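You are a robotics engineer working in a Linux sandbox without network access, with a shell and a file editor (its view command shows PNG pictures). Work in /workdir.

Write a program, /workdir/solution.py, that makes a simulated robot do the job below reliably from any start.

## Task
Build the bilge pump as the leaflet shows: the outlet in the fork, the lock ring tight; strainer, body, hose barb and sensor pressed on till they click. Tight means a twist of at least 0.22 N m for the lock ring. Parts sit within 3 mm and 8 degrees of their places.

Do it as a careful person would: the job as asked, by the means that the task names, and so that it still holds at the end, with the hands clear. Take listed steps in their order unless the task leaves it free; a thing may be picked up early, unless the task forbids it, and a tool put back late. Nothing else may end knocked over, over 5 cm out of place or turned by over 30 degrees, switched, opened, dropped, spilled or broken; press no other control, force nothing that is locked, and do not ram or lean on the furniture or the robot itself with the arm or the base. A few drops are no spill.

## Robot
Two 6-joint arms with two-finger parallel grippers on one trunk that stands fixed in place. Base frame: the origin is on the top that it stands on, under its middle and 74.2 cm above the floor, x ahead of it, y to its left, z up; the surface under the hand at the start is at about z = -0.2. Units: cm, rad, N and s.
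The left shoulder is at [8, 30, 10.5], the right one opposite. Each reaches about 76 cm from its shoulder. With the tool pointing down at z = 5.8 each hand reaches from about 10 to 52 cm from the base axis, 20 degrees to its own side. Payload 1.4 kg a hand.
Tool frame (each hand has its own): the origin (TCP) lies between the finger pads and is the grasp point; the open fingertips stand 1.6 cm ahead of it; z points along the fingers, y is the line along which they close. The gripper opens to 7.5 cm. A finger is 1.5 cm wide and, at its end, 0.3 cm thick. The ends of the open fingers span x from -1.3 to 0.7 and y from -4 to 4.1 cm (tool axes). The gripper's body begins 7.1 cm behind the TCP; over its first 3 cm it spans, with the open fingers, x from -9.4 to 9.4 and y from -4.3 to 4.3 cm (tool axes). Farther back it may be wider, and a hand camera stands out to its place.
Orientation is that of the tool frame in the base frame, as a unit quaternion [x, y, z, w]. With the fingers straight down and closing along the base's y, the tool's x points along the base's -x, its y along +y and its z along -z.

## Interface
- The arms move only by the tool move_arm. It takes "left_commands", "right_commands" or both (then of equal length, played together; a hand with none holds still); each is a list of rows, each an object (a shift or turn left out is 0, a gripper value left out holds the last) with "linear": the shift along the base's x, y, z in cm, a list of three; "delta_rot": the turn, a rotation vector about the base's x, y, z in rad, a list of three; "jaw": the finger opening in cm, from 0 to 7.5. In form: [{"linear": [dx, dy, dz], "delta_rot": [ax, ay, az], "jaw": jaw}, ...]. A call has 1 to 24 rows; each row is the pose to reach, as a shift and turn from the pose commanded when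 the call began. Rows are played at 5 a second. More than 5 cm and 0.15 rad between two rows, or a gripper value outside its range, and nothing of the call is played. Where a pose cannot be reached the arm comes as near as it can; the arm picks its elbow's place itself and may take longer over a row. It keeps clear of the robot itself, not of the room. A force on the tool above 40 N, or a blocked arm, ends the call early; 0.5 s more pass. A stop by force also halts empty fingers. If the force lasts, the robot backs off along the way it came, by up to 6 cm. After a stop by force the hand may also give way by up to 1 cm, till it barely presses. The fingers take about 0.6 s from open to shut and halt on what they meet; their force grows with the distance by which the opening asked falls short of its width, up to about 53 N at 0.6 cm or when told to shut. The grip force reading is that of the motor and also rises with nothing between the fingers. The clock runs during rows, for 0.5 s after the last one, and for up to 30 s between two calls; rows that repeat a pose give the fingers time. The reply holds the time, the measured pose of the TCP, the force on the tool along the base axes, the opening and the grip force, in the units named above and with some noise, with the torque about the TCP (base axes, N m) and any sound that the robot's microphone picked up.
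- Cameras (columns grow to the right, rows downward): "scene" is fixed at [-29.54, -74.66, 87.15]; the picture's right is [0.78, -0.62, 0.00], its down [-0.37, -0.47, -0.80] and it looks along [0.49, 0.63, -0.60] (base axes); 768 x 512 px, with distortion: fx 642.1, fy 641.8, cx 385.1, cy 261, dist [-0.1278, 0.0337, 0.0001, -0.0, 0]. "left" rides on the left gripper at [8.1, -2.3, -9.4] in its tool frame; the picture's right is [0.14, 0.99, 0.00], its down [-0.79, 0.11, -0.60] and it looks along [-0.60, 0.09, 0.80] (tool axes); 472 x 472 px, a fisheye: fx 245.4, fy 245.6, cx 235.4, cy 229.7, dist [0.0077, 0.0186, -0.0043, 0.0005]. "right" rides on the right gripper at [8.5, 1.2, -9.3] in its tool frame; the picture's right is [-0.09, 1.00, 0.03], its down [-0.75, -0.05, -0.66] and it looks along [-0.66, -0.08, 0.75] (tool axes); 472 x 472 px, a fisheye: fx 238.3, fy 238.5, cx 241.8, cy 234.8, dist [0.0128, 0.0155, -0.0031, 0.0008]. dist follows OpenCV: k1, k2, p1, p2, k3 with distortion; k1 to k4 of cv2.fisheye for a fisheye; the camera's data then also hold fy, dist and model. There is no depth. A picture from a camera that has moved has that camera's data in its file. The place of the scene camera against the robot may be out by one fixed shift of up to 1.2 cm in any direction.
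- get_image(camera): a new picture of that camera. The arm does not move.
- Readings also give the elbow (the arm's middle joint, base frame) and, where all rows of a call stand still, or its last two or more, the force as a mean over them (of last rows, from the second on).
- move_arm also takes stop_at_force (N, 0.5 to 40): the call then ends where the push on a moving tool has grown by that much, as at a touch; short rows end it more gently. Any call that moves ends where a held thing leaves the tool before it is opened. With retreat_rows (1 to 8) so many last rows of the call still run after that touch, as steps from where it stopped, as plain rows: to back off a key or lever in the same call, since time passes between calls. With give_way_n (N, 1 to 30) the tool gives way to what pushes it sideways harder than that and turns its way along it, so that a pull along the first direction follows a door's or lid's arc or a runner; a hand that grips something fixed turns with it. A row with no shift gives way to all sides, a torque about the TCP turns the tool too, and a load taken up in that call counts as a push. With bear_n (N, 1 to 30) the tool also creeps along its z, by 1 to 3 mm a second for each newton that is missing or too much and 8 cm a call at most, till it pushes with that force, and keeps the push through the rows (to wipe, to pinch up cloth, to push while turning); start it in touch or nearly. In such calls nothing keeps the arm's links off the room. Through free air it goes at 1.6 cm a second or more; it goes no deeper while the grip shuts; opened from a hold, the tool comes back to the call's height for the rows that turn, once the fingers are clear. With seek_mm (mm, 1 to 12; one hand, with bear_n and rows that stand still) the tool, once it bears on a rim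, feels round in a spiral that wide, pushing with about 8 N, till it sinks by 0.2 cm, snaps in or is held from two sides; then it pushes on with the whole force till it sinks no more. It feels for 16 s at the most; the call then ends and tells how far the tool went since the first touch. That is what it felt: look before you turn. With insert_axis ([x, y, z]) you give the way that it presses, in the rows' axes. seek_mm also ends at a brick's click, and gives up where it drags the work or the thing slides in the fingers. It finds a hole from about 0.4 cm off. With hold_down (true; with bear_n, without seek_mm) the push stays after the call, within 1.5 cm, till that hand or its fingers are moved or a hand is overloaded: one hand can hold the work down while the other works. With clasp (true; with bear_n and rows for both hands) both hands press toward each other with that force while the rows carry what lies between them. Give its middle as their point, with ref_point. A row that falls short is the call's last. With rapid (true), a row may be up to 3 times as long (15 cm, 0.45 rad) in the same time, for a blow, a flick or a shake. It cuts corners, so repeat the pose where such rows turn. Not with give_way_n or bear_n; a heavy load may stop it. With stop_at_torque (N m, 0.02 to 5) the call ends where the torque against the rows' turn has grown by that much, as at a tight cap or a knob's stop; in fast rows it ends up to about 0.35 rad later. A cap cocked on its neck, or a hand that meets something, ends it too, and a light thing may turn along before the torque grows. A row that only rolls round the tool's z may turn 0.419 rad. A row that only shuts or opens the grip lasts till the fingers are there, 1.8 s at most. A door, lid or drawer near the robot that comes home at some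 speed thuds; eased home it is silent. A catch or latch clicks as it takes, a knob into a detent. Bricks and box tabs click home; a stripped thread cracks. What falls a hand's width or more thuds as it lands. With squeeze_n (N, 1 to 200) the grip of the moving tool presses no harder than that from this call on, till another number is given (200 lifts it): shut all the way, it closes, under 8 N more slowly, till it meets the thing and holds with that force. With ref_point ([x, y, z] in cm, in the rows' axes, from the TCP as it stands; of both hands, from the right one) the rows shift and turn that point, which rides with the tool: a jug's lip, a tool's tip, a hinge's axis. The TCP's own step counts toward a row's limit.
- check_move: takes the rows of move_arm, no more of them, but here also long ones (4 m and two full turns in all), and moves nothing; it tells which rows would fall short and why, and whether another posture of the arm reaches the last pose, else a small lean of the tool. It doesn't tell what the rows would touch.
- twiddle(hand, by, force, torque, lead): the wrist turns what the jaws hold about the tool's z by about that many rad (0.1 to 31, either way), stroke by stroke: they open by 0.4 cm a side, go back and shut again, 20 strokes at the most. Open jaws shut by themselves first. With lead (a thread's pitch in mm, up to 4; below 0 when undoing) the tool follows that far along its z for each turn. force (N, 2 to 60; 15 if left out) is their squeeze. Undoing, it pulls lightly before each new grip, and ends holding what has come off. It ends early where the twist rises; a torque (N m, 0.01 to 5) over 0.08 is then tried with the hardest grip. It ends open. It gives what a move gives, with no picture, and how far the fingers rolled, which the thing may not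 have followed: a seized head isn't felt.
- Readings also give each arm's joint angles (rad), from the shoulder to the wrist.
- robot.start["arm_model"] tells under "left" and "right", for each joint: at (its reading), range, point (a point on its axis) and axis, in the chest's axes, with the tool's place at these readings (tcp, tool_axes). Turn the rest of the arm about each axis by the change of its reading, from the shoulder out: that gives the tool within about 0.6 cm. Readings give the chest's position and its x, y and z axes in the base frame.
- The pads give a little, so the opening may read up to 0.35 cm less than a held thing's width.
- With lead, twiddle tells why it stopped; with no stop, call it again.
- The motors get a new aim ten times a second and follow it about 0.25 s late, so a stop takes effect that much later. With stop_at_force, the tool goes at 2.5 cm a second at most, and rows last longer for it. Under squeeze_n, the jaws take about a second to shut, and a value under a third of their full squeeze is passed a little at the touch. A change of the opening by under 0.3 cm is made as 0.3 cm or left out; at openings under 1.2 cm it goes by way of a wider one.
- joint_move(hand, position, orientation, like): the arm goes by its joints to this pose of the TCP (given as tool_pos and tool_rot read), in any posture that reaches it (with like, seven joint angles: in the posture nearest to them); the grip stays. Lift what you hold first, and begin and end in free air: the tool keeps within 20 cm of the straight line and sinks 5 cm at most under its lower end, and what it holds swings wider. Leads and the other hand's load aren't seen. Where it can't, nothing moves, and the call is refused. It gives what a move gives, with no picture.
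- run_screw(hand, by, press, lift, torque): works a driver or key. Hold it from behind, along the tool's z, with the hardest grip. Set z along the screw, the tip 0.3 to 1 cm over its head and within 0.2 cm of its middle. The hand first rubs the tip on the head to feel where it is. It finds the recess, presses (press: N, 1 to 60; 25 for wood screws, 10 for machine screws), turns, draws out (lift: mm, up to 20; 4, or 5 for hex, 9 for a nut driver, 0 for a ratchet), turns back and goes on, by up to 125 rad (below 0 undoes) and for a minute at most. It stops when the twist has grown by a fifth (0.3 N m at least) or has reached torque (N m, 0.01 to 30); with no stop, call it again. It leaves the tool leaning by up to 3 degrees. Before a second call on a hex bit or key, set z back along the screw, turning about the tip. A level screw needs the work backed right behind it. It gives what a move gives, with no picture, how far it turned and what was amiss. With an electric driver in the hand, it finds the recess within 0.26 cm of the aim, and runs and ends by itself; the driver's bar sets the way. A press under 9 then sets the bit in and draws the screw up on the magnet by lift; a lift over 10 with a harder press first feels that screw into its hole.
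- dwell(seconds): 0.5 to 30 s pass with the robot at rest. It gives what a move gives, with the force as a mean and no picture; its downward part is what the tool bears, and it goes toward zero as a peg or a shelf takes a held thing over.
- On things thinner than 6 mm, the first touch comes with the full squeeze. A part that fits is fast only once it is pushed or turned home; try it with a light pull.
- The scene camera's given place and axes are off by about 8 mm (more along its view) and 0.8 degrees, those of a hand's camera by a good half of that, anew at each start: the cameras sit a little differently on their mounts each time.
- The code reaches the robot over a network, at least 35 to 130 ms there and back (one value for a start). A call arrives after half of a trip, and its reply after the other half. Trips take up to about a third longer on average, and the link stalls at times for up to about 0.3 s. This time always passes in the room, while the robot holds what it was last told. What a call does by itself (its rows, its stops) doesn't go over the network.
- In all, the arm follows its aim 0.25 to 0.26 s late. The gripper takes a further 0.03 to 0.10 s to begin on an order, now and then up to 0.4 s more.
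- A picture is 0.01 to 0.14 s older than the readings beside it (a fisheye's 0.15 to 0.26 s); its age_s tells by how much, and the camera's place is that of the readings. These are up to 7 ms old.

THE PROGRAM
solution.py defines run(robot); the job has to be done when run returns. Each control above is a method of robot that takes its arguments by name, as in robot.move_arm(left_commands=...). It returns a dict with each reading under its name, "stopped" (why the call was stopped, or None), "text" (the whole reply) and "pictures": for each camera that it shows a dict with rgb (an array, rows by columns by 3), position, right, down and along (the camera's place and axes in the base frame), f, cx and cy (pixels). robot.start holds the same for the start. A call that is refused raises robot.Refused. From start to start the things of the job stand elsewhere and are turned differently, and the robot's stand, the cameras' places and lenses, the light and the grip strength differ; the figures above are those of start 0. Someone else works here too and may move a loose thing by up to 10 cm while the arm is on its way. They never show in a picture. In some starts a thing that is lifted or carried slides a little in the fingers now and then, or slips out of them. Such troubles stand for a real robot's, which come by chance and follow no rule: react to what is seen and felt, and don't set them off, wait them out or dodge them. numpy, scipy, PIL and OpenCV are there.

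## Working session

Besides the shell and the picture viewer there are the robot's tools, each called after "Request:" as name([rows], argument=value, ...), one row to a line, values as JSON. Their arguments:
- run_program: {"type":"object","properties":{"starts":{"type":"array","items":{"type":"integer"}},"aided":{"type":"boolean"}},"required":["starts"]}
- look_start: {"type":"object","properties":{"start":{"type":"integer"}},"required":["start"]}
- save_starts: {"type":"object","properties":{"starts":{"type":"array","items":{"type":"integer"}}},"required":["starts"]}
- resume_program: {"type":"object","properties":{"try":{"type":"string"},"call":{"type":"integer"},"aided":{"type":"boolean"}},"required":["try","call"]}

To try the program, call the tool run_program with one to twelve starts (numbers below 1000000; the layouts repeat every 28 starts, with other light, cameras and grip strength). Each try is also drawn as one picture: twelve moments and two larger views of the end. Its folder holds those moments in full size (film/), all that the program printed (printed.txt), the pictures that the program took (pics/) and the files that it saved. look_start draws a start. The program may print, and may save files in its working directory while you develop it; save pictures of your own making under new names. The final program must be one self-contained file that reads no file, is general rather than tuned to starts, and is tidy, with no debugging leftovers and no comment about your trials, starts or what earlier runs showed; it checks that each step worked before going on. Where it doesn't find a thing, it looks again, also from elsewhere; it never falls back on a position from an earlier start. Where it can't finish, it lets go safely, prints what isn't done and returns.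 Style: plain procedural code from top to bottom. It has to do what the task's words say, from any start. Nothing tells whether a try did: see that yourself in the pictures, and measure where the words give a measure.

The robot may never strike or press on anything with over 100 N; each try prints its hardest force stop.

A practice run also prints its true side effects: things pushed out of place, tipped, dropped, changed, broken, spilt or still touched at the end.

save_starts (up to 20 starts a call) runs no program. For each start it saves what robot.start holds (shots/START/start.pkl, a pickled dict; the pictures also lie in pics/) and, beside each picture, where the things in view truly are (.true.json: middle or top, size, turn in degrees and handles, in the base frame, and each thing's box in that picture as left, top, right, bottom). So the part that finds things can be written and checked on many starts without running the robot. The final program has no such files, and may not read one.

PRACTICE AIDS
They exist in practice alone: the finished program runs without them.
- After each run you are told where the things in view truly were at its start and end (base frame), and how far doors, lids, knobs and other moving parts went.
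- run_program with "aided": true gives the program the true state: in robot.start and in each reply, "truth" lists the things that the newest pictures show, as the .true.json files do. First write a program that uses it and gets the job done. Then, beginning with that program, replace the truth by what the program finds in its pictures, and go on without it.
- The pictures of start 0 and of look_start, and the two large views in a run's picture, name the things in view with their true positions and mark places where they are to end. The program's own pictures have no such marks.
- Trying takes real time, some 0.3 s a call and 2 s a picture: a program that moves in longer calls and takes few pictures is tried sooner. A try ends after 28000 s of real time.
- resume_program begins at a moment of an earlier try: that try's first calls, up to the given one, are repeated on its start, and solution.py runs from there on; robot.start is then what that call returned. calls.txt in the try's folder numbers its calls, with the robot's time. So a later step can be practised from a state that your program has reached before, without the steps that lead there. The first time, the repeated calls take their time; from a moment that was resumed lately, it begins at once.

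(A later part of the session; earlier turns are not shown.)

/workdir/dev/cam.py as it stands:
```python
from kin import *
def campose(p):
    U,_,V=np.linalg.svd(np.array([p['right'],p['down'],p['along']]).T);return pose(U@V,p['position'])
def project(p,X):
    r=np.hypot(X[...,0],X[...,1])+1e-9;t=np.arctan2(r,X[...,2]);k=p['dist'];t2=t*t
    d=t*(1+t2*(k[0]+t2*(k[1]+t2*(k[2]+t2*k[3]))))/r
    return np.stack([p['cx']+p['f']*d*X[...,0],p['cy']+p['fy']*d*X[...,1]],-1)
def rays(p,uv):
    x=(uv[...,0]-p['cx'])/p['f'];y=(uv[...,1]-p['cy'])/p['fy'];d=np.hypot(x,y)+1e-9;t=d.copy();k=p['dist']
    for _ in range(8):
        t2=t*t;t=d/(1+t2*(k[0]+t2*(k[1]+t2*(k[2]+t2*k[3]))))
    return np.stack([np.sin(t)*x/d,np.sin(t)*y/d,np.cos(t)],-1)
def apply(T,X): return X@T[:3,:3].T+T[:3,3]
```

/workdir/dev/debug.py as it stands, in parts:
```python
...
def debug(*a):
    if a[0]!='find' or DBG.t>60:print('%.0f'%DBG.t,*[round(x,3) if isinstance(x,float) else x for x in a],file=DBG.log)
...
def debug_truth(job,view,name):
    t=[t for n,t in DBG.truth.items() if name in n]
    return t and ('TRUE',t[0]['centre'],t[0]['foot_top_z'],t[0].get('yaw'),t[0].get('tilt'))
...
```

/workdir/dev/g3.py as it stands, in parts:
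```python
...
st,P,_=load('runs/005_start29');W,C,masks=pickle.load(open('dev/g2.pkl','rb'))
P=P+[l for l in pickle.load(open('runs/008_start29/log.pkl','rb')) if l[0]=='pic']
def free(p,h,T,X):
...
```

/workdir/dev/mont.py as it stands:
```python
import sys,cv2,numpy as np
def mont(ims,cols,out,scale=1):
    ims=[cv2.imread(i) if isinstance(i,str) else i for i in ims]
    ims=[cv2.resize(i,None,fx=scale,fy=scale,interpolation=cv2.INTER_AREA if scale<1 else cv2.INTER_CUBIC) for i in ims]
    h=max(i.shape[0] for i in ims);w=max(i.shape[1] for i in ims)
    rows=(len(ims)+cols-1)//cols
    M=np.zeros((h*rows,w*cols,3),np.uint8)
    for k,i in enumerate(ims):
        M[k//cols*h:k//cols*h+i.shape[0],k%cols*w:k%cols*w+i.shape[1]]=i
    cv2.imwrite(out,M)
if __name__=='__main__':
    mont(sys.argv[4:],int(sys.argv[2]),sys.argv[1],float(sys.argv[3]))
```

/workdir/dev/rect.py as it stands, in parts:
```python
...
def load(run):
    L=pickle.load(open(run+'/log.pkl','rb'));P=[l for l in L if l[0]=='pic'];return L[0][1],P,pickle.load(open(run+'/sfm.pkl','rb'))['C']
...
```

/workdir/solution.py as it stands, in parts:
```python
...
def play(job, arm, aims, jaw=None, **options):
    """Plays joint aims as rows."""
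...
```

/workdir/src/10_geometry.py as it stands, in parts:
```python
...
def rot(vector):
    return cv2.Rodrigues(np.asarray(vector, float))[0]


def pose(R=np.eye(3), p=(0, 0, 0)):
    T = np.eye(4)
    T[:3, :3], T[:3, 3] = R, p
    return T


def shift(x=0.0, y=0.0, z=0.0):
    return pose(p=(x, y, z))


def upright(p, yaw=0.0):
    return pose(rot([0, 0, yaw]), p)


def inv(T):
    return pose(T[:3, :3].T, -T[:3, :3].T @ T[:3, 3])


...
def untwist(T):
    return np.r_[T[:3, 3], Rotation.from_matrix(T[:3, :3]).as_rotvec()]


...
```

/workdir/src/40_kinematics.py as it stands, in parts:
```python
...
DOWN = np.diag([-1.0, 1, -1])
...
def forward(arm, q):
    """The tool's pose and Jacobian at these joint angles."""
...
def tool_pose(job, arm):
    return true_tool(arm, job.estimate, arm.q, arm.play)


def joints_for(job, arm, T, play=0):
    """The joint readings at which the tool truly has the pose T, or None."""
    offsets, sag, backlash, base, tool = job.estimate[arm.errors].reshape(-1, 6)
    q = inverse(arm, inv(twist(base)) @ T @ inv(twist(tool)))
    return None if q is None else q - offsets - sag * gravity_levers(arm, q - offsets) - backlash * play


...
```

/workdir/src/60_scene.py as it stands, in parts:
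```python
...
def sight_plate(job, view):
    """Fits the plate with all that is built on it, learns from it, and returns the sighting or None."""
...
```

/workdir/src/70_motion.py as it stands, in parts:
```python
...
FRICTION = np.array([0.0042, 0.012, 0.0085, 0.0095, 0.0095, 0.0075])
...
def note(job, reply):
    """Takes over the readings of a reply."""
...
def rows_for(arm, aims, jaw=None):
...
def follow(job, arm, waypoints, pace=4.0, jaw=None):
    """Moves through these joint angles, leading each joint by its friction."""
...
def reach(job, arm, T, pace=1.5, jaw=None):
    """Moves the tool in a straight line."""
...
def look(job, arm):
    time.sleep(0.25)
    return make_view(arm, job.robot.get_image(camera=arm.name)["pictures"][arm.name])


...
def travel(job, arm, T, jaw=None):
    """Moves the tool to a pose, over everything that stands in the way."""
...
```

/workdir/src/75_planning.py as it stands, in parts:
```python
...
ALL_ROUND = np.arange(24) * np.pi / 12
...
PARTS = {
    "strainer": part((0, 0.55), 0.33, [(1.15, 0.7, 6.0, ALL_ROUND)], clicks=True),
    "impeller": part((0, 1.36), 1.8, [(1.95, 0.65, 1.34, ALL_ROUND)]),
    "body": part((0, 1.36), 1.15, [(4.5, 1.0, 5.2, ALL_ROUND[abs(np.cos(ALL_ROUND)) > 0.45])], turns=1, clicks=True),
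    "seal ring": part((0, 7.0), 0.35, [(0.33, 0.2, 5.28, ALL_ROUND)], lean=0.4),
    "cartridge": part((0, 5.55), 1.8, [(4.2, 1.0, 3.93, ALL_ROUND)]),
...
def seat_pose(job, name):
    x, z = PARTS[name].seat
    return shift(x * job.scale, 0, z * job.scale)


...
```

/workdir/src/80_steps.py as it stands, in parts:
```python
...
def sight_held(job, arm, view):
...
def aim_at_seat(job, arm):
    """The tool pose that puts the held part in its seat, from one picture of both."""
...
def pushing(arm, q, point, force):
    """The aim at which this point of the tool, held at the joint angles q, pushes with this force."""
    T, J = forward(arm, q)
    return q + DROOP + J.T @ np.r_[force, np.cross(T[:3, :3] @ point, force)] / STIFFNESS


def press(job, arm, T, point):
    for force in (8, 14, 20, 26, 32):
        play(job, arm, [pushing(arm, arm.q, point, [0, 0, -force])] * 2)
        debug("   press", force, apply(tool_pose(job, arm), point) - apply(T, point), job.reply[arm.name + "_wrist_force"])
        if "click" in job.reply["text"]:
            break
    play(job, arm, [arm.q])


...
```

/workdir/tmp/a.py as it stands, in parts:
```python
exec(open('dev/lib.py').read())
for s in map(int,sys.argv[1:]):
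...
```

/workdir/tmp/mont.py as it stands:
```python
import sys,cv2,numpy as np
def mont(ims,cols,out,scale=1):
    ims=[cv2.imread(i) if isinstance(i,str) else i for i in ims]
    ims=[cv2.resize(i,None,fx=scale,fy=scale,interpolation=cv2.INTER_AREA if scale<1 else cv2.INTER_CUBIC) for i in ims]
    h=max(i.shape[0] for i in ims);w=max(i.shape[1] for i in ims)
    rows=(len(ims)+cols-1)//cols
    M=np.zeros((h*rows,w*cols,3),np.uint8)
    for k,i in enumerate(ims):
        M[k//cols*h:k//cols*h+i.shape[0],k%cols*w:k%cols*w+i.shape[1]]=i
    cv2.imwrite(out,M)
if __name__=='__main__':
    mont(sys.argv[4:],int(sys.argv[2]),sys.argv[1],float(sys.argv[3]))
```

View /workdir/tmp/m.png

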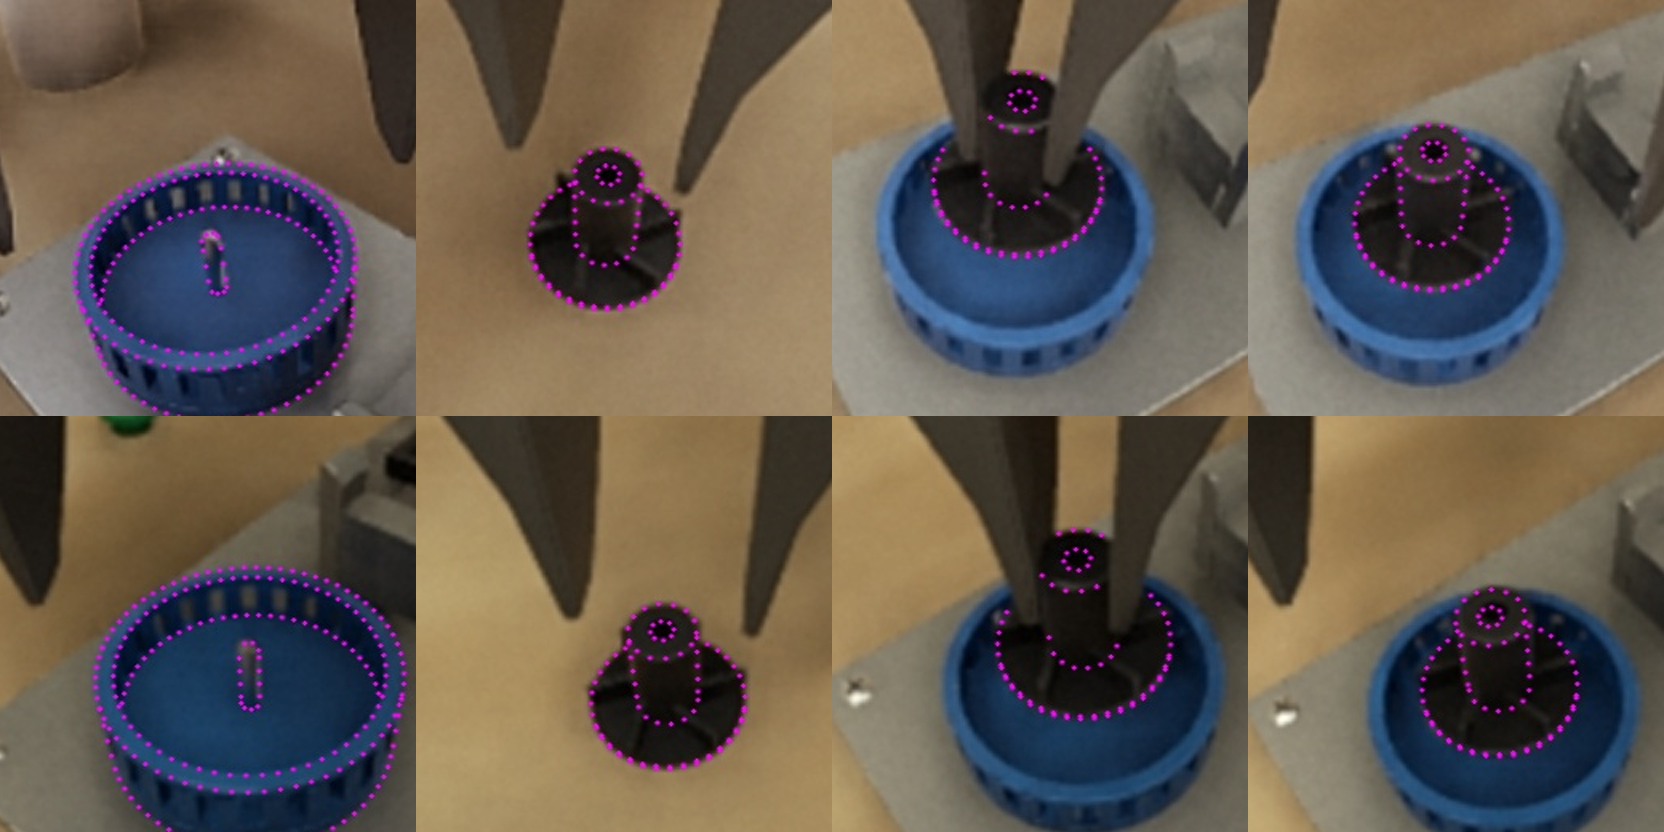

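View /workdir/start0/pics/000_scene.png

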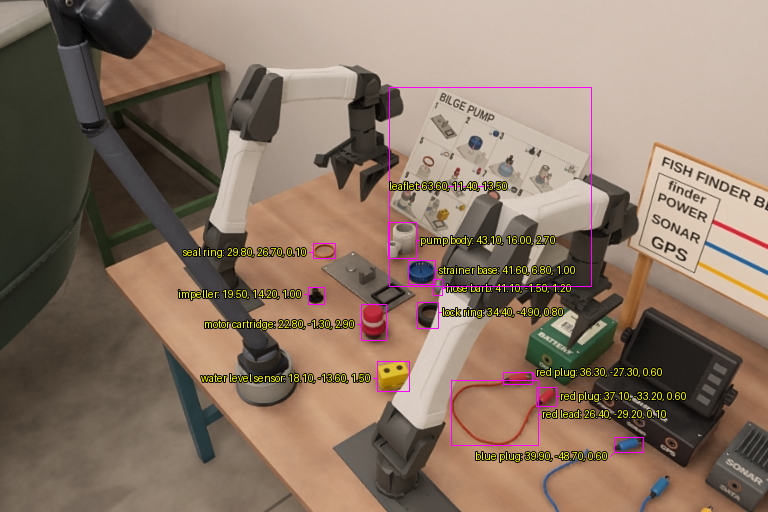

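```bash
cd /workdir && ls tmp | head -80 | tr '\n' ' '; cat dev/rect.py; python3 - <<'E'
import json,glob
for s in (10,3):
  for f in sorted(glob.glob(f'/workdir/runs/013_start{s}/pics/*.true.json'))[-12:]:
    d=json.load(open(f))
    print(f[-22:],[(t['name'][:8],t['centre'],t['foot_top_z'],t['tilt']) for t in d if t['name'] in('impeller',)])
E
```

```text
a.py b.py g3.txt h0.png h1.png h10.png h11.png h2.png h3.png h4.png h5.png h6.png h7.png h8.png h9.png job0.pkl job1.pkl job10.pkl job11.pkl job2.pkl job3.pkl job4.pkl job5.pkl job6.pkl job7.pkl job8.pkl job9.pkl m.png m1.png m2.png m3.png mont.py o1 o2 import sys;sys.path.insert(0,'/workdir/dev')
from cam import *;from mont import mont
def load(run):
    L=pickle.load(open(run+'/log.pkl','rb'));P=[l for l in L if l[0]=='pic'];return L[0][1],P,pickle.load(open(run+'/sfm.pkl','rb'))['C']
def plane(p,C,o,u,v,ur,vr,px):
    a,b=np.meshgrid(np.arange(ur[0],ur[1],1/px),np.arange(vr[1],vr[0],-1/px));X=o+a[...,None]*u+b[...,None]*v
    uv=project(p,apply(inv(C),X)).astype(np.float32);im=cv2.remap(p['rgb'][...,::-1],uv,None,cv2.INTER_CUBIC)
    im=(255*(im/255.)**.75).astype(np.uint8)
    for k in range(int(np.ceil(ur[0])),int(ur[1])+1):
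        cv2.putText(im,str(k),(int((k-ur[0])*px)-4,12),0,.4,(255,0,255))
        for l in range(int(np.ceil(vr[0])),int(vr[1])+1):
            cv2.circle(im,(int((k-ur[0])*px),int((vr[1]-l)*px)),1,(255,0,255),-1);cv2.putText(im,str(l),(0,int((vr[1]-l)*px)+4),0,.4,(255,0,255))
    return im
if __name__=='__main__':
    st,P,C=load('runs/005_start29')
    mont([plane(P[i][3],C[i],np.array([0,0,0.]),np.array([0,-1,0]),np.array([1,0,0]),(-13,11),(23,36),38) for i in (24,29,30,43,45,32)],2,'tmp/m1.png')
```

```bash
cd /workdir && python3 - <<'E'
exec(open('dev/lib.py').read())
# rectify the leaflet from all pictures of runs 008/005 (best resolution)
L=pickle.load(open('runs/008_start29/log.pkl','rb'));P=[l for l in L if l[0]=='pic']
t=[t for l in P for t in l[5] if t['name']=='leaflet'][0];print(t)
ims=[l[3]['rgb'][::-1,::-1,::-1].copy() for l in P]
for i,im in enumerate(ims):cv2.putText(im,str(i),(10,30),0,1,(0,255,255),2)
mont(ims,4,'tmp/m.png')
E
```

```text
{'name': 'leaflet', 'centre': [63.6, 3.2, 13.4], 'size': [43.9, 20.1, 27.8], 'yaw': -82.0, 'tilt': 0, 'foot_top_z': [-0.5, 27.2]}
```

```bash
cd /workdir && ls runs/013_start10/pics | tail -40 | tr '\n' ' '; ls runs/013_start10/film; python3 - <<'E'
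import cv2,numpy as np
a=cv2.imread('/workdir/runs/013_start10/f031.jpg');b=cv2.imread('/workdir/runs/013_start3/f031.jpg')
cv2.imwrite('/workdir/tmp/m1.png',np.hstack([a,b]))
E
```

```text
066_right.json 066_right.png 086_right.json 086_right.png 091_right.json 091_right.png 096_left.json 096_left.png 100_left.json 100_left.png 105_left.json 105_left.png 108_left.json 108_left.png 112_left.json 112_left.png 125_left.json 125_left.png 130_left.json 130_left.png 134_left.json 134_left.png 137_left.json 137_left.png 143_left.json 143_left.png 145_left.json 145_left.png 152_left.json 152_left.png 171_left.json 171_left.png 176_left.json 176_left.png 179_left.json 179_left.png 182_left.json 182_left.png 190_left.json 190_left.png 00_0s.png
01_18s.png
02_30s.png
03_48s.png
04_68s.png
05_85s.png
06_96s.png
07_115s.png
08_129s.png
09_153s.png
10_170s.png
11_198s.png
```

View /workdir/tmp/m1.png

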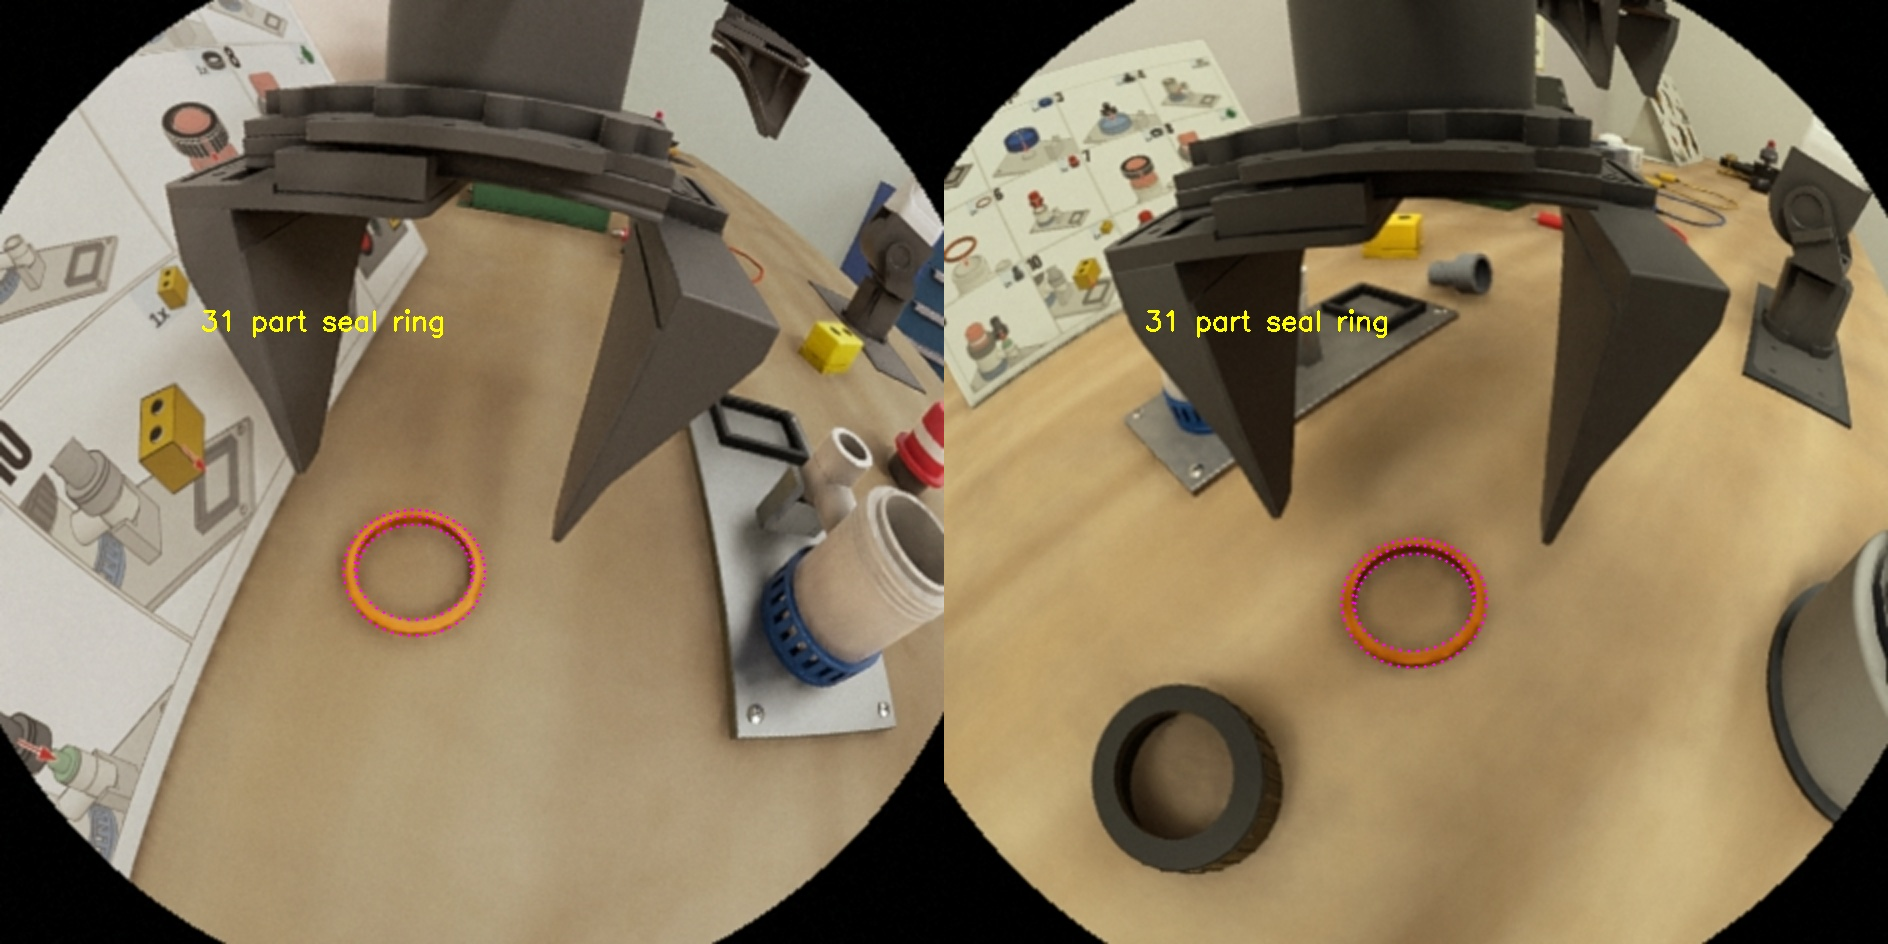

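```bash
cd /workdir && sed -n '1,3p;74,78p' runs/013_start10/calls.txt | cut -c1-150
python3 - <<'E'
import re
p='/workdir/src/80_steps.py';s=open(p).read()
s=s.replace('''    for force in (8, 14, 20, 26, 32):
        play(job, arm, [pushing(arm, arm.q, point, [0, 0, -force])] * 2)''','''    q = arm.q
    for force in (8, 14, 20, 26, 32):
        play(job, arm, [pushing(arm, q, point, [0, 0, -force])] * 2)''').replace('if "click" in job.reply["text"]:','if job.reply.get("heard"):')
open(p,'w').write(s)
p='/workdir/src/75_planning.py';s=open(p).read()
s=s.replace('''[(1.95, 0.65, 1.34, ALL_ROUND)]),''','''[(1.95, 0.65, 1.34, ALL_ROUND)], clicks=True),''')
open(p,'w').write(s)
E
cat > dev/build.sh <<'E'
#!/bin/bash
# dev build: with debug hooks (+ optional experiment file). final: ./dev/build.sh final
cd /workdir
if [ "$1" = final ]; then cat src/*.py | grep -v '^ *debug' > solution.py; else (echo "import os;os.environ['OMP_NUM_THREADS']=os.environ['OPENBLAS_NUM_THREADS']='1'"; cat src/*.py dev/debug.py $1) > solution.py; fi
python3 -m py_compile solution.py
E
cat > dev/x1.py <<'E'
_do=do_step
def do_step(job,name):
    if name=='impeller':_do(job,name)
    else:job.built[name]=seat_pose(job,name)
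E
dev/build.sh dev/x1.py; echo /workdir/runs/013_start10/ck76.pkl > dev/resume.txt
```

```text
1 2.1 s move_arm
2 2.4 s get_image
3 3.9 s move_arm
74 101.7 s move_arm
75 102.1 s get_image
76 103.4 s dwell
77 108.5 s move_arm
78 112.1 s move_arm
```

Request:
resume_program(try="013_start10", call=76, aided=true)

```text
start 10: the program ran to its end; ended at 151 s after 42 calls; force stops 0; side effects: none; picture: runs/014_start10/film.png
truly, at the start (base frame, cm): impeller middle [13.8, 10.8, 1.1], turned -84.0 degrees; seal ring middle [48.1, 12.5, 0.1], turned -55.0 degrees; motor cartridge middle [16.9, -1.8, 2.9], turned 166.0 degrees; non-return insert middle [37.8, -7.8, 1.0], turned 103.0 degrees; strainer base middle [42.6, -13.5, 1.1], turned 90.0 degrees; pump body middle [37.1, 24.6, 2.7], turned -14.0 degrees; lock ring middle [27.2, 24.4, 0.8], turned -107.0 degrees; hose barb middle [37.0, -23.6, 1.2], turned 157.0 degrees; water level sensor middle [19.7, -15.0, 1.5], turned -60.0 degrees; red plug middle [38.0, -29.5, 0.6], turned -83.0 degrees; red plug middle [33.3, -41.7, 0.6], turned -126.0 degrees; red lead middle [25.5, -34.2, 0.1]; blue plug middle [34.5, -54.5, 0.6], turned -145.0 degrees; leaflet middle [64.3, 8.1, 13.5], turned -87.0 degrees
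truly, at the end (base frame, cm): impeller middle [31.2, 11.6, 2.5], turned -51.0 degrees; seal ring middle [48.1, 12.5, 0.1], turned -55.0 degrees; motor cartridge middle [16.9, -1.8, 2.9], turned 166.0 degrees; non-return insert middle [37.8, -7.8, 1.0], turned 103.0 degrees; strainer base middle [31.1, 11.6, 1.7], turned 124.0 degrees; pump body middle [37.1, 24.6, 2.7], turned -14.0 degrees; lock ring middle [27.2, 24.4, 0.8], turned -107.0 degrees; hose barb middle [37.0, -23.6, 1.2], turned 157.0 degrees; water level sensor middle [19.7, -15.0, 1.5], turned -60.0 degrees; red lead middle [25.5, -34.2, 0.1]; red plug middle [33.3, -41.7, 0.6], turned -126.0 degrees; red plug middle [38.0, -29.5, 0.6], turned -83.0 degrees; blue plug middle [34.5, -54.5, 0.6], turned -145.0 degrees; leaflet middle [64.3, 8.1, 13.5], turned -87.0 degrees
```

```bash
cd /workdir; grep -v "settle\|CHECK" runs/014_start10/log.txt | cut -c1-170 | tail -22
```

```text
120 gripped impeller 1.22 1.284 54.5
121 #3 held impeller c0.89 e0.79 n92 [ 0.03  -0.03   0.01  -0.032 -0.011  0.   ] 1.22
124 #4 held impeller c0.82 e0.76 n92 [-0.006  0.016  0.027 -0.002 -0.003 -0.   ] 1.22
124 #5 plate c0.89 e0.75 n877 [-0.037 -0.046 -0.042  0.     0.     0.004] 0.958
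124    offset [ 0.119 -0.307  3.026] ('TRUE', [31.2, 11.4, 5.6], [4.3, 6.9], -51.0, 2)
126 #6 held impeller c0.78 e0.74 n91 [-0.01   0.018  0.082 -0.019 -0.01   0.   ] 1.22
126 #7 plate c0.91 e0.73 n917 [-0.014 -0.076 -0.022 -0.001  0.001  0.002] 0.958
126    offset [0.063 0.011 2.281] ('TRUE', [31.2, 11.6, 4.8], [3.4, 6.1], -51.0, 2)
128    lower 1.80 [ 0.006 -0.011  1.822] [0.6, 0.1, 1.5]
129    lower 1.55 [-0.017  0.013  1.597] [0.2, 0.5, 1.6]
130    lower 1.30 [0.006 0.013 1.44 ] [0.0, -0.1, 1.4]
131    lower 1.05 [ 0.019 -0.014  1.42 ] [-0.1, -0.5, 4.1]
132    lower 0.80 [ 0.029 -0.026  1.399] [2.1, -2.0, 6.4]
133    press 8 [ 0.02  -0.01   1.369] [-1.6, 0.8, 6.4]
134    press 14 [ 0.043 -0.045  1.289] [0.0, 0.0, 11.5]
135    press 20 [ 0.054 -0.057  0.725] [0.1, 0.7, 14.4]
136    press 26 [ 0.068 -0.024 -0.224] [-2.2, 2.1, 15.0]
137    press 32 [ 0.077 -0.034 -0.294] [-1.5, 1.3, 19.4]
138 #8 held impeller c0.79 e0.74 n92 [ 0.001 -0.009 -0.039  0.007  0.006 -0.   ] 1.22
138 #9 plate c0.91 e0.76 n1013 [-0.062 -0.028 -0.001  0.     0.001  0.003] 0.957
138    offset [ 0.065 -0.064 -0.012] ('TRUE', [31.2, 11.5, 2.5], [1.1, 3.9], -52.0, 4)
143 #10 seated impeller c0.63 e0.68 n108 [ 0.067  0.047 -0.069 -0.03  -0.023 -0.   ] ('TRUE', [31.2, 11.6, 2.5], [1.1, 3.9], -51.0, 3)
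```

```bash
cd /workdir && ls runs/014_start10/ck*; tail -2 runs/014_start10/calls.txt; grep CHECK runs/014_start10/log.txt | head -3
cat > dev/x2.py <<'E'
def carry(job, arm, goal, moves, pace=0.3):
    """moves: shift (3), rotation (3) of the held part from goal, base axes"""
    poses=[shift(*(goal[:3,3]+m[:3]))@pose(rot(m[3:])@goal[:3,:3])@inv(arm.held.pose) for m in np.array(moves,float)]
    follow(job,arm,[joints_for(job,arm,T,arm.play) for T in poses],pace)
    return (tool_pose(job,arm)@arm.held.pose-goal)[:3,3]
def nest(job,arm,goal,entry,R,th,b,sign=1):
    d=np.array([np.cos(b),np.sin(b),0]);ax=np.cross([0,0,1],d);z=np.array([0,0,1.])
    m=lambda o,h,t:np.r_[sign*o*d+(entry+h)*z,t*ax]
    return carry(job,arm,goal,[m(0,.2,0),m(-.3,R*th+.1,th),m(-.3,-.15,th),m(.5,-.3,th),m(.5,-.5,0),m(0,-.7,0)],.25)
def install(job,name,grasp,goal):
    arm, entry = grasp.arm, PARTS[name].entry
    travel(job, arm, shift(z=entry + 1.2) @ goal @ inv(arm.held.pose))
    T = aim_at_seat(job, arm)
    reach(job,arm,shift(z=entry+.3)@T)
    for mode in ('tilt.1','tilt.06','seek'):
      for k in range(8):
        reach(job,arm,shift(z=entry+.3)@T)
        T = aim_at_seat(job, arm);a=k*np.pi/4;goal=shift(.17*np.cos(a),.17*np.sin(a))@T@arm.held.pose
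        carry(job,arm,goal,[[0,0,entry+.2,0,0,0]])
        e0=carry(job,arm,goal,[[0,0,entry-.5,0,0,0]])
        if mode=='seek':
            note(job,job.robot.move_arm(**{arm.name+'_commands':[{}]*3},bear_n=8,seek_mm=4));debug(job.reply['text'][-300:])
            e1=(tool_pose(job,arm)@arm.held.pose-goal)[:3,3];debug('RES',mode,k,e0,e1,debug_truth(job,0,name));return
        else:e1=nest(job,arm,goal,entry,2.5,float(mode[4:]),0)
        e2=carry(job,arm,goal,[[0,0,.45,0,0,.07],[0,0,.35,0,0,-.07],[0,0,.1,0,0,0]],.1)
        debug('RES',mode,k,e0,e1,e2)
_do=do_step
def do_step(job,name):
    if name=='body':_do(job,name)
    job.built[name]=seat_pose(job,name)
E
dev/build.sh dev/x2.py; echo /workdir/runs/014_start10/ck112.pkl > dev/resume.txt
```

```text
runs/014_start10/ck112.pkl
runs/014_start10/ck113.pkl
runs/014_start10/ck114.pkl
runs/014_start10/ck115.pkl
runs/014_start10/ck116.pkl
runs/014_start10/ck117.pkl
runs/014_start10/ck118.pkl
runs/014_start10/ck77.pkl
117 150.3 s dwell
118 151.4 s dwell
104 CHECKPOINT 77 impeller cpu 0
145 CHECKPOINT 112 body cpu 2
146 CHECKPOINT 113 seal ring cpu 2
```

Request:
resume_program(try="014_start10", call=112, aided=true)

```text
start 10: the program ran to its end; ended at 346 s after 121 calls; force stops 0; side effects: bp body is still touched; picture: runs/015_start10/film.png
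truly, at the start (base frame, cm): impeller middle [13.8, 10.8, 1.1], turned -84.0 degrees; seal ring middle [48.1, 12.5, 0.1], turned -55.0 degrees; motor cartridge middle [16.9, -1.8, 2.9], turned 166.0 degrees; non-return insert middle [37.8, -7.8, 1.0], turned 103.0 degrees; strainer base middle [42.6, -13.5, 1.1], turned 90.0 degrees; pump body middle [37.1, 24.6, 2.7], turned -14.0 degrees; lock ring middle [27.2, 24.4, 0.8], turned -107.0 degrees; hose barb middle [37.0, -23.6, 1.2], turned 157.0 degrees; water level sensor middle [19.7, -15.0, 1.5], turned -60.0 degrees; red plug middle [38.0, -29.5, 0.6], turned -83.0 degrees; red plug middle [33.3, -41.7, 0.6], turned -126.0 degrees; red lead middle [25.5, -34.2, 0.1]; blue plug middle [34.5, -54.5, 0.6], turned -145.0 degrees; leaflet middle [64.3, 8.1, 13.5], turned -87.0 degrees
truly, at the end (base frame, cm): seal ring middle [48.1, 12.5, 0.1], turned -55.0 degrees; motor cartridge middle [16.9, -1.8, 2.9], turned 166.0 degrees; non-return insert middle [37.8, -7.8, 1.0], turned 103.0 degrees; strainer base middle [31.1, 11.6, 1.6], turned 124.0 degrees; pump body middle [31.5, 9.5, 5.2], turned -85.0 degrees; lock ring middle [27.2, 24.4, 0.8], turned -107.0 degrees; hose barb middle [37.0, -23.6, 1.2], turned 157.0 degrees; water level sensor middle [19.7, -15.0, 1.5], turned -60.0 degrees; red lead middle [25.5, -34.2, 0.1]; red plug middle [33.3, -41.7, 0.6], turned -126.0 degrees; red plug middle [38.0, -29.5, 0.6], turned -83.0 degrees; blue plug middle [34.5, -54.5, 0.6], turned -145.0 degrees; leaflet middle [64.3, 8.1, 13.5], turned -87.0 degrees
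```

```bash
cd /workdir; grep -v "settle\|CHECK\|#\|offset" runs/015_start10/log.txt | cut -c1-300 | tail -32; grep offset runs/015_start10/log.txt | tail -5
```

```text
146 ===== body left 0.328
156 gripped body 4.94 4.976 54.7
172 RES tilt.1 0 [ 0.046 -0.051  1.004] [-0.236 -0.146  0.348] [-0.192 -0.061  0.036]
182 RES tilt.1 1 [-0.018 -0.023  0.797] [-0.125 -0.247  0.307] [-0.086 -0.207  0.096]
192 RES tilt.1 2 [-0.046 -0.027  0.814] [-0.032 -0.168  0.891] [-0.018 -0.037  0.73 ]
201 RES tilt.1 3 [ 0.014 -0.022  0.839] [ 0.007 -0.267  0.388] [ 0.068 -0.201  0.046]
211 RES tilt.1 4 [0.005 0.061 0.781] [ 0.099 -0.151  0.324] [ 0.111 -0.091 -0.008]
221 RES tilt.1 5 [-0.01   0.087  0.85 ] [ 0.099 -0.153  0.89 ] [ 0.121 -0.003  0.769]
231 RES tilt.1 6 [ 0.081 -0.036  0.88 ] [ 0.11  -0.097  0.89 ] [0.093 0.029 0.806]
241 RES tilt.1 7 [-0.07   0.073  0.912] [ 0.002 -0.246  1.089] [-0.002  0.003  0.766]
251 RES tilt.06 0 [ 0.047 -0.068  1.03 ] [-0.056 -0.063  0.897] [-0.034  0.01   0.783]
260 RES tilt.06 1 [-0.097  0.014  0.98 ] [-0.077 -0.138  0.91 ] [-0.178 -0.046  0.091]
270 RES tilt.06 2 [-0.041 -0.047  0.758] [-0.013 -0.148  0.855] [ 0.089 -0.1    0.697]
280 RES tilt.06 3 [0.041 0.03  0.984] [ 0.082 -0.171  0.256] [ 0.114 -0.101  0.071]
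289 RES tilt.06 4 [0.004 0.008 0.786] [ 0.037 -0.169  0.328] [ 0.051 -0.097  0.012]
299 RES tilt.06 5 [-0.025  0.13   0.803] [ 0.15  -0.131  0.861] [ 0.173 -0.044  0.756]
309 RES tilt.06 6 [-0.062  0.041  0.914] [-0.003 -0.232  1.022] [-0.022  0.026  0.772]
319 RES tilt.06 7 [0.014 0.029 0.965] [-0.05  -0.158  0.985] [-0.051 -0.037  0.851]
339    >> [('the left tool went since the first touch', [-0.05, -0.03, -0.05])]
339 , 0.0, 1.803, 1.408, 1.571, 0.0]
right_elbow: [3.01, -29.2, 36.39]
left joints allow a turn about the tool's z of: [1.745, -2.443]
the left tool went since the first touch: [-0.05, -0.03, -0.05]
chest position: [-0.0, 0.0, 10.51]
chest axes: [[1.0, 0.0, 0.0001], [0.0, 1.0, 0.0], [-0.0001, 0.0, 1.0]]
339 RES seek 0 [ 0.041 -0.028  1.004] [-0.018 -0.04   0.806] ('TRUE', [31.5, 9.5, 5.2], [2.2, 8.2], -85.0, 1)
280    offset [ 0.053 -0.009  1.066] ('TRUE', [31.3, 9.5, 5.2], [2.2, 8.2], -87.0, 1)
290    offset [0.052 0.011 1.239] ('TRUE', [31.3, 9.5, 5.3], [2.4, 8.3], -86.0, 1)
300    offset [-0.025 -0.024  1.34 ] ('TRUE', [31.2, 9.5, 5.5], [2.5, 8.5], -87.0, 1)
310    offset [0.122 0.027 1.554] ('TRUE', [31.4, 9.6, 5.7], [2.7, 8.6], -86.0, 0)
319    offset [0.011 0.074 1.284] ('TRUE', [31.3, 9.6, 5.4], [2.4, 8.4], -86.0, 1)
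```

```bash
cd /workdir && python3 - <<'E'
s=open('dev/x2.py').read()
i=s.index('def install');j=s.index('_do=')
s=s[:i]+'''def rel(job,arm,name,tag,e):
    view=look(job,arm);sight_held(job,arm,view);f=sight_plate(job,view)
    debug('RES',tag,'read',e,'vis',untwist(inv(f.pose@seat_pose(job,name))@inv(arm.mount)@arm.held.pose),job.reply[arm.name+'_wrist_force'],debug_truth(job,0,name)[1:])
def install(job,name,grasp,goal):
    arm, entry = grasp.arm, PARTS[name].entry
    travel(job, arm, shift(z=entry + 1.2) @ goal @ inv(arm.held.pose))
    T = aim_at_seat(job, arm)
    for k in range(5):
        reach(job,arm,shift(z=entry+.6)@T)
        T = aim_at_seat(job, arm);goal=T@arm.held.pose
        carry(job,arm,goal,[[0,0,entry+.2,0,0,0]])
        C=lambda *m:goal[:3,:3].T@carry(job,arm,goal,[np.r_[goal[:3,:3]@m[:3],goal[:3,:3]@m[3:]]])
        for m in [(0,0,.5,0,0,0),(0,0,.3,0,0,.04),(0,0,.3,0,0,.08),(0,0,.3,0,0,0),(0,0,.3,0,0,-.04),(0,0,.3,0,0,-.08),(0,0,-.3,0,0,0)]:
            rel(job,arm,name,m[2::3],C(*m))
'''+s[j:]
open('dev/x3.py','w').write(s)
E
dev/build.sh dev/x3.py
```

```text
(no output)
```

Request:
resume_program(try="014_start10", call=112, aided=true)

```text
start 10: the program ran to its end; ended at 247 s after 104 calls; force stops 0; side effects: bp body is still touched; picture: runs/016_start10/film.png
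truly, at the start (base frame, cm): impeller middle [13.8, 10.8, 1.1], turned -84.0 degrees; seal ring middle [48.1, 12.5, 0.1], turned -55.0 degrees; motor cartridge middle [16.9, -1.8, 2.9], turned 166.0 degrees; non-return insert middle [37.8, -7.8, 1.0], turned 103.0 degrees; strainer base middle [42.6, -13.5, 1.1], turned 90.0 degrees; pump body middle [37.1, 24.6, 2.7], turned -14.0 degrees; lock ring middle [27.2, 24.4, 0.8], turned -107.0 degrees; hose barb middle [37.0, -23.6, 1.2], turned 157.0 degrees; water level sensor middle [19.7, -15.0, 1.5], turned -60.0 degrees; red plug middle [38.0, -29.5, 0.6], turned -83.0 degrees; red plug middle [33.3, -41.7, 0.6], turned -126.0 degrees; red lead middle [25.5, -34.2, 0.1]; blue plug middle [34.5, -54.5, 0.6], turned -145.0 degrees; leaflet middle [64.3, 8.1, 13.5], turned -87.0 degrees
truly, at the end (base frame, cm): seal ring middle [48.1, 12.5, 0.1], turned -55.0 degrees; motor cartridge middle [16.9, -1.8, 2.9], turned 166.0 degrees; non-return insert middle [37.8, -7.8, 1.0], turned 103.0 degrees; strainer base middle [31.1, 11.6, 1.6], turned 124.0 degrees; pump body middle [31.1, 9.7, 5.0], turned -88.0 degrees; lock ring middle [27.2, 24.4, 0.8], turned -107.0 degrees; hose barb middle [37.0, -23.6, 1.2], turned 157.0 degrees; water level sensor middle [19.7, -15.0, 1.5], turned -60.0 degrees; red lead middle [25.5, -34.2, 0.1]; red plug middle [33.3, -41.7, 0.6], turned -126.0 degrees; red plug middle [38.0, -29.5, 0.6], turned -83.0 degrees; blue plug middle [34.5, -54.5, 0.6], turned -145.0 degrees; leaflet middle [64.3, 8.1, 13.5], turned -87.0 degrees
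```

```bash
cd /workdir; grep RES runs/016_start10/log.txt | cut -c1-200 | sed 's/  */ /g'
```

```text
166 RES (0.5, 0) read [-0.084 -0.058 0.935] vis [-0.159 -0.146 1.063 -0.008 0.005 0.003] [3.1, -3.2, 6.6] ([31.2, 9.6, 5.1], [2.1, 8.2], -86.0, 1)
168 RES (0.3, 0.04) read [-0.155 -0.13 0.958] vis [-0.206 -0.146 1.066 -0.005 0.008 0.024] [2.8, -2.0, 9.3] ([31.2, 9.7, 5.1], [2.1, 8.2], -85.0, 1)
170 RES (0.3, 0.08) read [-0.058 -0.059 0.869] vis [-0.15 -0.05 0.949 -0. 0.011 0.076] [2.6, -3.0, 7.5] ([31.4, 9.6, 5.0], [2.0, 8.0], -82.0, 1)
172 RES (0.3, 0) read [-0.156 -0.124 0.936] vis [-0.216 -0.154 0.986 0.004 -0.003 0.009] [5.0, -4.2, 5.4] ([31.2, 9.7, 5.1], [2.1, 8.0], -86.0, 0)
173 RES (0.3, -0.04) read [-0.079 -0.127 0.889] vis [-0.124 -0.141 0.962 -0.004 -0.001 -0.037] [-0.1, 1.0, 5.5] ([31.1, 9.6, 5.1], [2.1, 8.0], -88.0, 1)
175 RES (0.3, -0.08) read [-0.027 -0.065 0.892] vis [-0.072 -0.125 0.974 0.003 -0.003 -0.066] [2.9, -1.9, 7.9] ([31.0, 9.5, 5.1], [2.1, 8.0], -90.0, 0)
177 RES (-0.3, 0) read [-0.147 -0.137 0.84 ] vis [-0.204 -0.147 1. 0.007 -0.001 -0.017] [-0.9, 0.9, 8.3] ([31.1, 9.7, 5.1], [2.1, 8.0], -88.0, 1)
182 RES (0.5, 0) read [-0.032 -0.014 0.885] vis [-0.108 -0.055 0.953 -0.013 0.008 -0.001] [0.6, -0.1, 4.7] ([31.3, 9.6, 5.0], [2.0, 8.0], -86.0, 1)
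184 RES (0.3, 0.04) read [-0.06 0.035 0.91 ] vis [-0.053 0.052 0.933 0.011 0.002 0.034] [1.0, -1.8, 4.3] ([31.4, 9.6, 5.0], [2.1, 8.0], -84.0, 1)
186 RES (0.3, 0.08) read [0.017 0.054 0.838] vis [-0.05 0.049 0.952 0.011 0.003 0.07 ] [-4.2, 1.4, 1.7] ([31.5, 9.6, 5.0], [2.1, 8.0], -83.0, 1)
187 RES (0.3, 0) read [0.001 0.016 0.886] vis [-0.123 -0.07 0.976 0. -0. 0.009] [-0.2, -0.5, 6.4] ([31.3, 9.6, 5.0], [2.1, 8.0], -86.0, 1)
189 RES (0.3, -0.04) read [-0.041 -0.027 0.882] vis [-0.156 -0.122 0.939 -0.016 0.006 -0.038] [1.0, -0.9, 6.4] ([31.1, 9.6, 5.0], [2.0, 8.0], -88.0, 1)
191 RES (0.3, -0.08) read [-0.057 -0.09 0.929] vis [-0.124 -0.148 0.971 -0.018 0.009 -0.072] [2.5, -3.2, 4.1] ([31.0, 9.6, 5.1], [2.1, 8.0], -90.0, 1)
193 RES (-0.3, 0) read [-0.148 -0.109 0.882] vis [-0.198 -0.134 1.04 0.027 -0.004 -0.021] [2.4, -1.9, 11.5] ([31.1, 9.7, 5.1], [2.1, 8.1], -88.0, 1)
197 RES (0.5, 0) read [-0.067 -0.023 0.957] vis [-0.146 -0.044 1.049 -0.002 0.004 0.002] [1.6, -1.9, 6.1] ([31.2, 9.7, 5.1], [2.1, 8.2], -86.0, 1)
199 RES (0.3, 0.04) read [-0.017 -0.017 0.944] vis [-0.137 -0.01 0.997 -0.028 0.017 0.023] [2.7, -1.9, 7.6] ([31.3, 9.7, 5.1], [2.1, 8.1], -85.0, 1)
201 RES (0.3, 0.08) read [-0.079 0.049 0.927] vis [-0.182 -0.018 1.006 0.029 -0.002 0.086] [3.4, -2.9, 4.5] ([31.4, 9.7, 5.1], [2.1, 8.1], -82.0, 1)
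203 RES (0.3, 0) read [ 0.062 -0. 0.857] vis [-0.038 -0.076 0.979 0.006 -0.003 0.006] [-2.9, 2.1, 2.3] ([31.2, 9.5, 5.0], [2.1, 8.0], -86.0, 0)
205 RES (0.3, -0.04) read [ 0.021 -0.049 0.407] vis [-0.034 -0.04 0.449 -0.023 0. -0.039] [-1.9, 3.1, 0.5] ([31.2, 9.5, 4.5], [1.6, 7.5], -88.0, 1)
206 RES (0.3, -0.08) read [0.062 0.092 0.404] vis [-0.012 0.036 0.426 0.009 -0.013 -0.04 ] [5.4, -2.1, 1.9] ([31.2, 9.5, 4.5], [1.6, 7.5], -89.0, 0)
208 RES (-0.3, 0) read [0.095 0.004 0.023] vis [ 0.014 -0.053 0.118 0.009 -0.005 -0.007] [-0.8, 1.4, 2.7] ([31.2, 9.5, 4.2], [1.3, 7.1], -87.0, 0)
213 RES (0.5, 0) read [-0.028 -0.058 0.846] vis [-0.122 -0.153 0.932 -0.017 0.008 -0.003] [1.6, -2.5, 4.0] ([31.2, 9.6, 5.0], [2.0, 8.0], -86.0, 1)
214 RES (0.3, 0.04) read [-0.129 -0.065 0.94 ] vis [-0.197 -0.155 0.993 0.007 0.002 0.046] [5.1, -3.8, 4.2] ([31.2, 9.7, 5.1], [2.1, 8.0], -84.0, 1)
216 RES (0.3, 0.08) read [-0.168 -0.11 0.872] vis [-0.219 -0.133 0.985 0.003 -0.002 0.067] [-2.9, 2.1, 4.1] ([31.3, 9.7, 5.1], [2.1, 8.0], -83.0, 0)
218 RES (0.3, 0) read [-0.143 -0.068 0.895] vis [-0.206 -0.148 0.989 0.001 -0.003 0.014] [1.2, -3.3, 6.5] ([31.2, 9.7, 5.1], [2.1, 8.0], -86.0, 1)
220 RES (0.3, -0.04) read [-0.06 -0.052 0.892] vis [-0.15 -0.112 0.982 0.002 0.001 -0.031] [1.0, -0.5, 6.0] ([31.1, 9.6, 5.0], [2.1, 8.0], -88.0, 1)
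222 RES (0.3, -0.08) read [ 0.062 -0.03 0.902] vis [-0.029 -0.148 0.932 -0.031 0.005 -0.079] [2.6, -2.2, 7.2] ([31.0, 9.5, 5.0], [2.1, 8.0], -91.0, 1)
224 RES (-0.3, 0) read [-0.111 -0.107 0.95 ] vis [-0.212 -0.145 1.075 0.034 -0.014 -0.009] [2.7, -1.1, 8.1] ([31.1, 9.7, 5.2], [2.2, 8.1], -87.0, 2)
228 RES (0.5, 0) read [-0.106 -0.04 0.985] vis [-0.194 -0.048 1.03 -0.019 0.005 -0.003] [0.8, -1.0, 6.9] ([31.2, 9.7, 5.2], [2.2, 8.2], -86.0, 1)
230 RES (0.3, 0.04) read [-0.139 0.038 1.051] vis [-0.251 0.025 1.082 0.027 -0. 0.051] [3.5, -2.6, 5.4] ([31.3, 9.8, 5.2], [2.2, 8.2], -83.0, 1)
232 RES (0.3, 0.08) read [-0.11 0.11 0.987] vis [-0.25 0.062 1.001 -0.007 0.009 0.067] [-3.0, 2.3, 3.0] ([31.4, 9.8, 5.2], [2.1, 8.2], -82.0, 1)
234 RES (0.3, 0) read [-0.137 -0. 1.014] vis [-0.197 -0.035 1.108 0.026 -0.013 0.014] [5.6, -5.3, 5.4] ([31.2, 9.8, 5.2], [2.3, 8.2], -85.0, 1)
236 RES (0.3, -0.04) read [ 0.019 -0.063 0.991] vis [-0.143 -0.097 1.061 0.003 -0.002 -0.034] [-1.4, 0.3, 3.5] ([31.1, 9.7, 5.2], [2.2, 8.1], -88.0, 1)
237 RES (0.3, -0.08) read [-0.002 -0.048 0.879] vis [-0.114 -0.096 0.963 -0.001 0.002 -0.069] [0.1, -0.2, 5.6] ([31.1, 9.6, 5.0], [2.1, 8.0], -91.0, 1)
240 RES (-0.3, 0) read [-0.098 -0.163 0.859] vis [-0.193 -0.128 0.982 0.003 0.002 -0.024] [2.8, -1.5, 12.0] ([31.1, 9.7, 5.0], [2.1, 8.0], -88.0, 1)
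```

```bash
cd /workdir
cat > dev/x4.py <<'E'
def do_step(job,name):
    if name=='body':
        arm=job.arms[0];rng=np.random.default_rng(0)
        travel(job,arm,upright([31,11.5,9],-.6)@pose(DOWN),5)
        q0=arm.q.copy();J=forward(arm,q0)[1];sh=np.eye(6)[1]
        debug('RES J',J[:3].round(1).tolist())
        for amp,n in ((.005,1),(.005,3),(.012,1),(.012,3),(.025,1),(.025,3)):
            E=[]
            for k in range(12):
                q=q0+np.linalg.solve(J,np.r_[rng.uniform(-.1,.1,2),0,0,0,0])
                r=(1-sh)*(2*FRICTION+amp);up=-sh*.04
                aims=[q+up+r]+[q+up+(1-sh)*amp*i/n for i in range(n-1,-1,-1)]+[q+up,q]
                note(job,job.robot.move_arm(left_commands=rows_for(arm,aims)));arm.aim=q
                E.append(arm.q-q)
            E=np.array(E[2:]);debug('RES',amp,n,E.mean(0)*1e3,E.std(0)*1e3,(E@J[:3].T).std(0))
    job.built[name]=seat_pose(job,name)
E
dev/build.sh dev/x4.py
```

```text
(no output)
```

Request:
resume_program(try="014_start10", call=112)

```text
start 10: the program ran to its end; ended at 271 s after 80 calls; force stops 0; side effects: none; picture: runs/017_start10/film.png
truly, at the start (base frame, cm): impeller middle [13.8, 10.8, 1.1], turned -84.0 degrees; seal ring middle [48.1, 12.5, 0.1], turned -55.0 degrees; motor cartridge middle [16.9, -1.8, 2.9], turned 166.0 degrees; non-return insert middle [37.8, -7.8, 1.0], turned 103.0 degrees; strainer base middle [42.6, -13.5, 1.1], turned 90.0 degrees; pump body middle [37.1, 24.6, 2.7], turned -14.0 degrees; lock ring middle [27.2, 24.4, 0.8], turned -107.0 degrees; hose barb middle [37.0, -23.6, 1.2], turned 157.0 degrees; water level sensor middle [19.7, -15.0, 1.5], turned -60.0 degrees; red plug middle [38.0, -29.5, 0.6], turned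 -83.0 degrees; red plug middle [33.3, -41.7, 0.6], turned -126.0 degrees; red lead middle [25.5, -34.2, 0.1]; blue plug middle [34.5, -54.5, 0.6], turned -145.0 degrees; leaflet middle [64.3, 8.1, 13.5], turned -87.0 degrees
truly, at the end (base frame, cm): impeller middle [31.2, 11.6, 2.5], turned -51.0 degrees; seal ring middle [48.1, 12.5, 0.1], turned -55.0 degrees; motor cartridge middle [16.9, -1.8, 2.9], turned 166.0 degrees; non-return insert middle [37.8, -7.8, 1.0], turned 103.0 degrees; strainer base middle [31.1, 11.6, 1.7], turned 124.0 degrees; pump body middle [37.1, 24.6, 2.7], turned -14.0 degrees; lock ring middle [27.2, 24.4, 0.8], turned -107.0 degrees; hose barb middle [37.0, -23.6, 1.2], turned 157.0 degrees; water level sensor middle [19.7, -15.0, 1.5], turned -60.0 degrees; red lead middle [25.5, -34.2, 0.1]; red plug middle [33.3, -41.7, 0.6], turned -126.0 degrees; red plug middle [38.0, -29.5, 0.6], turned -83.0 degrees; blue plug middle [34.5, -54.5, 0.6], turned -145.0 degrees; leaflet middle [64.3, 8.1, 13.5], turned -87.0 degrees
```

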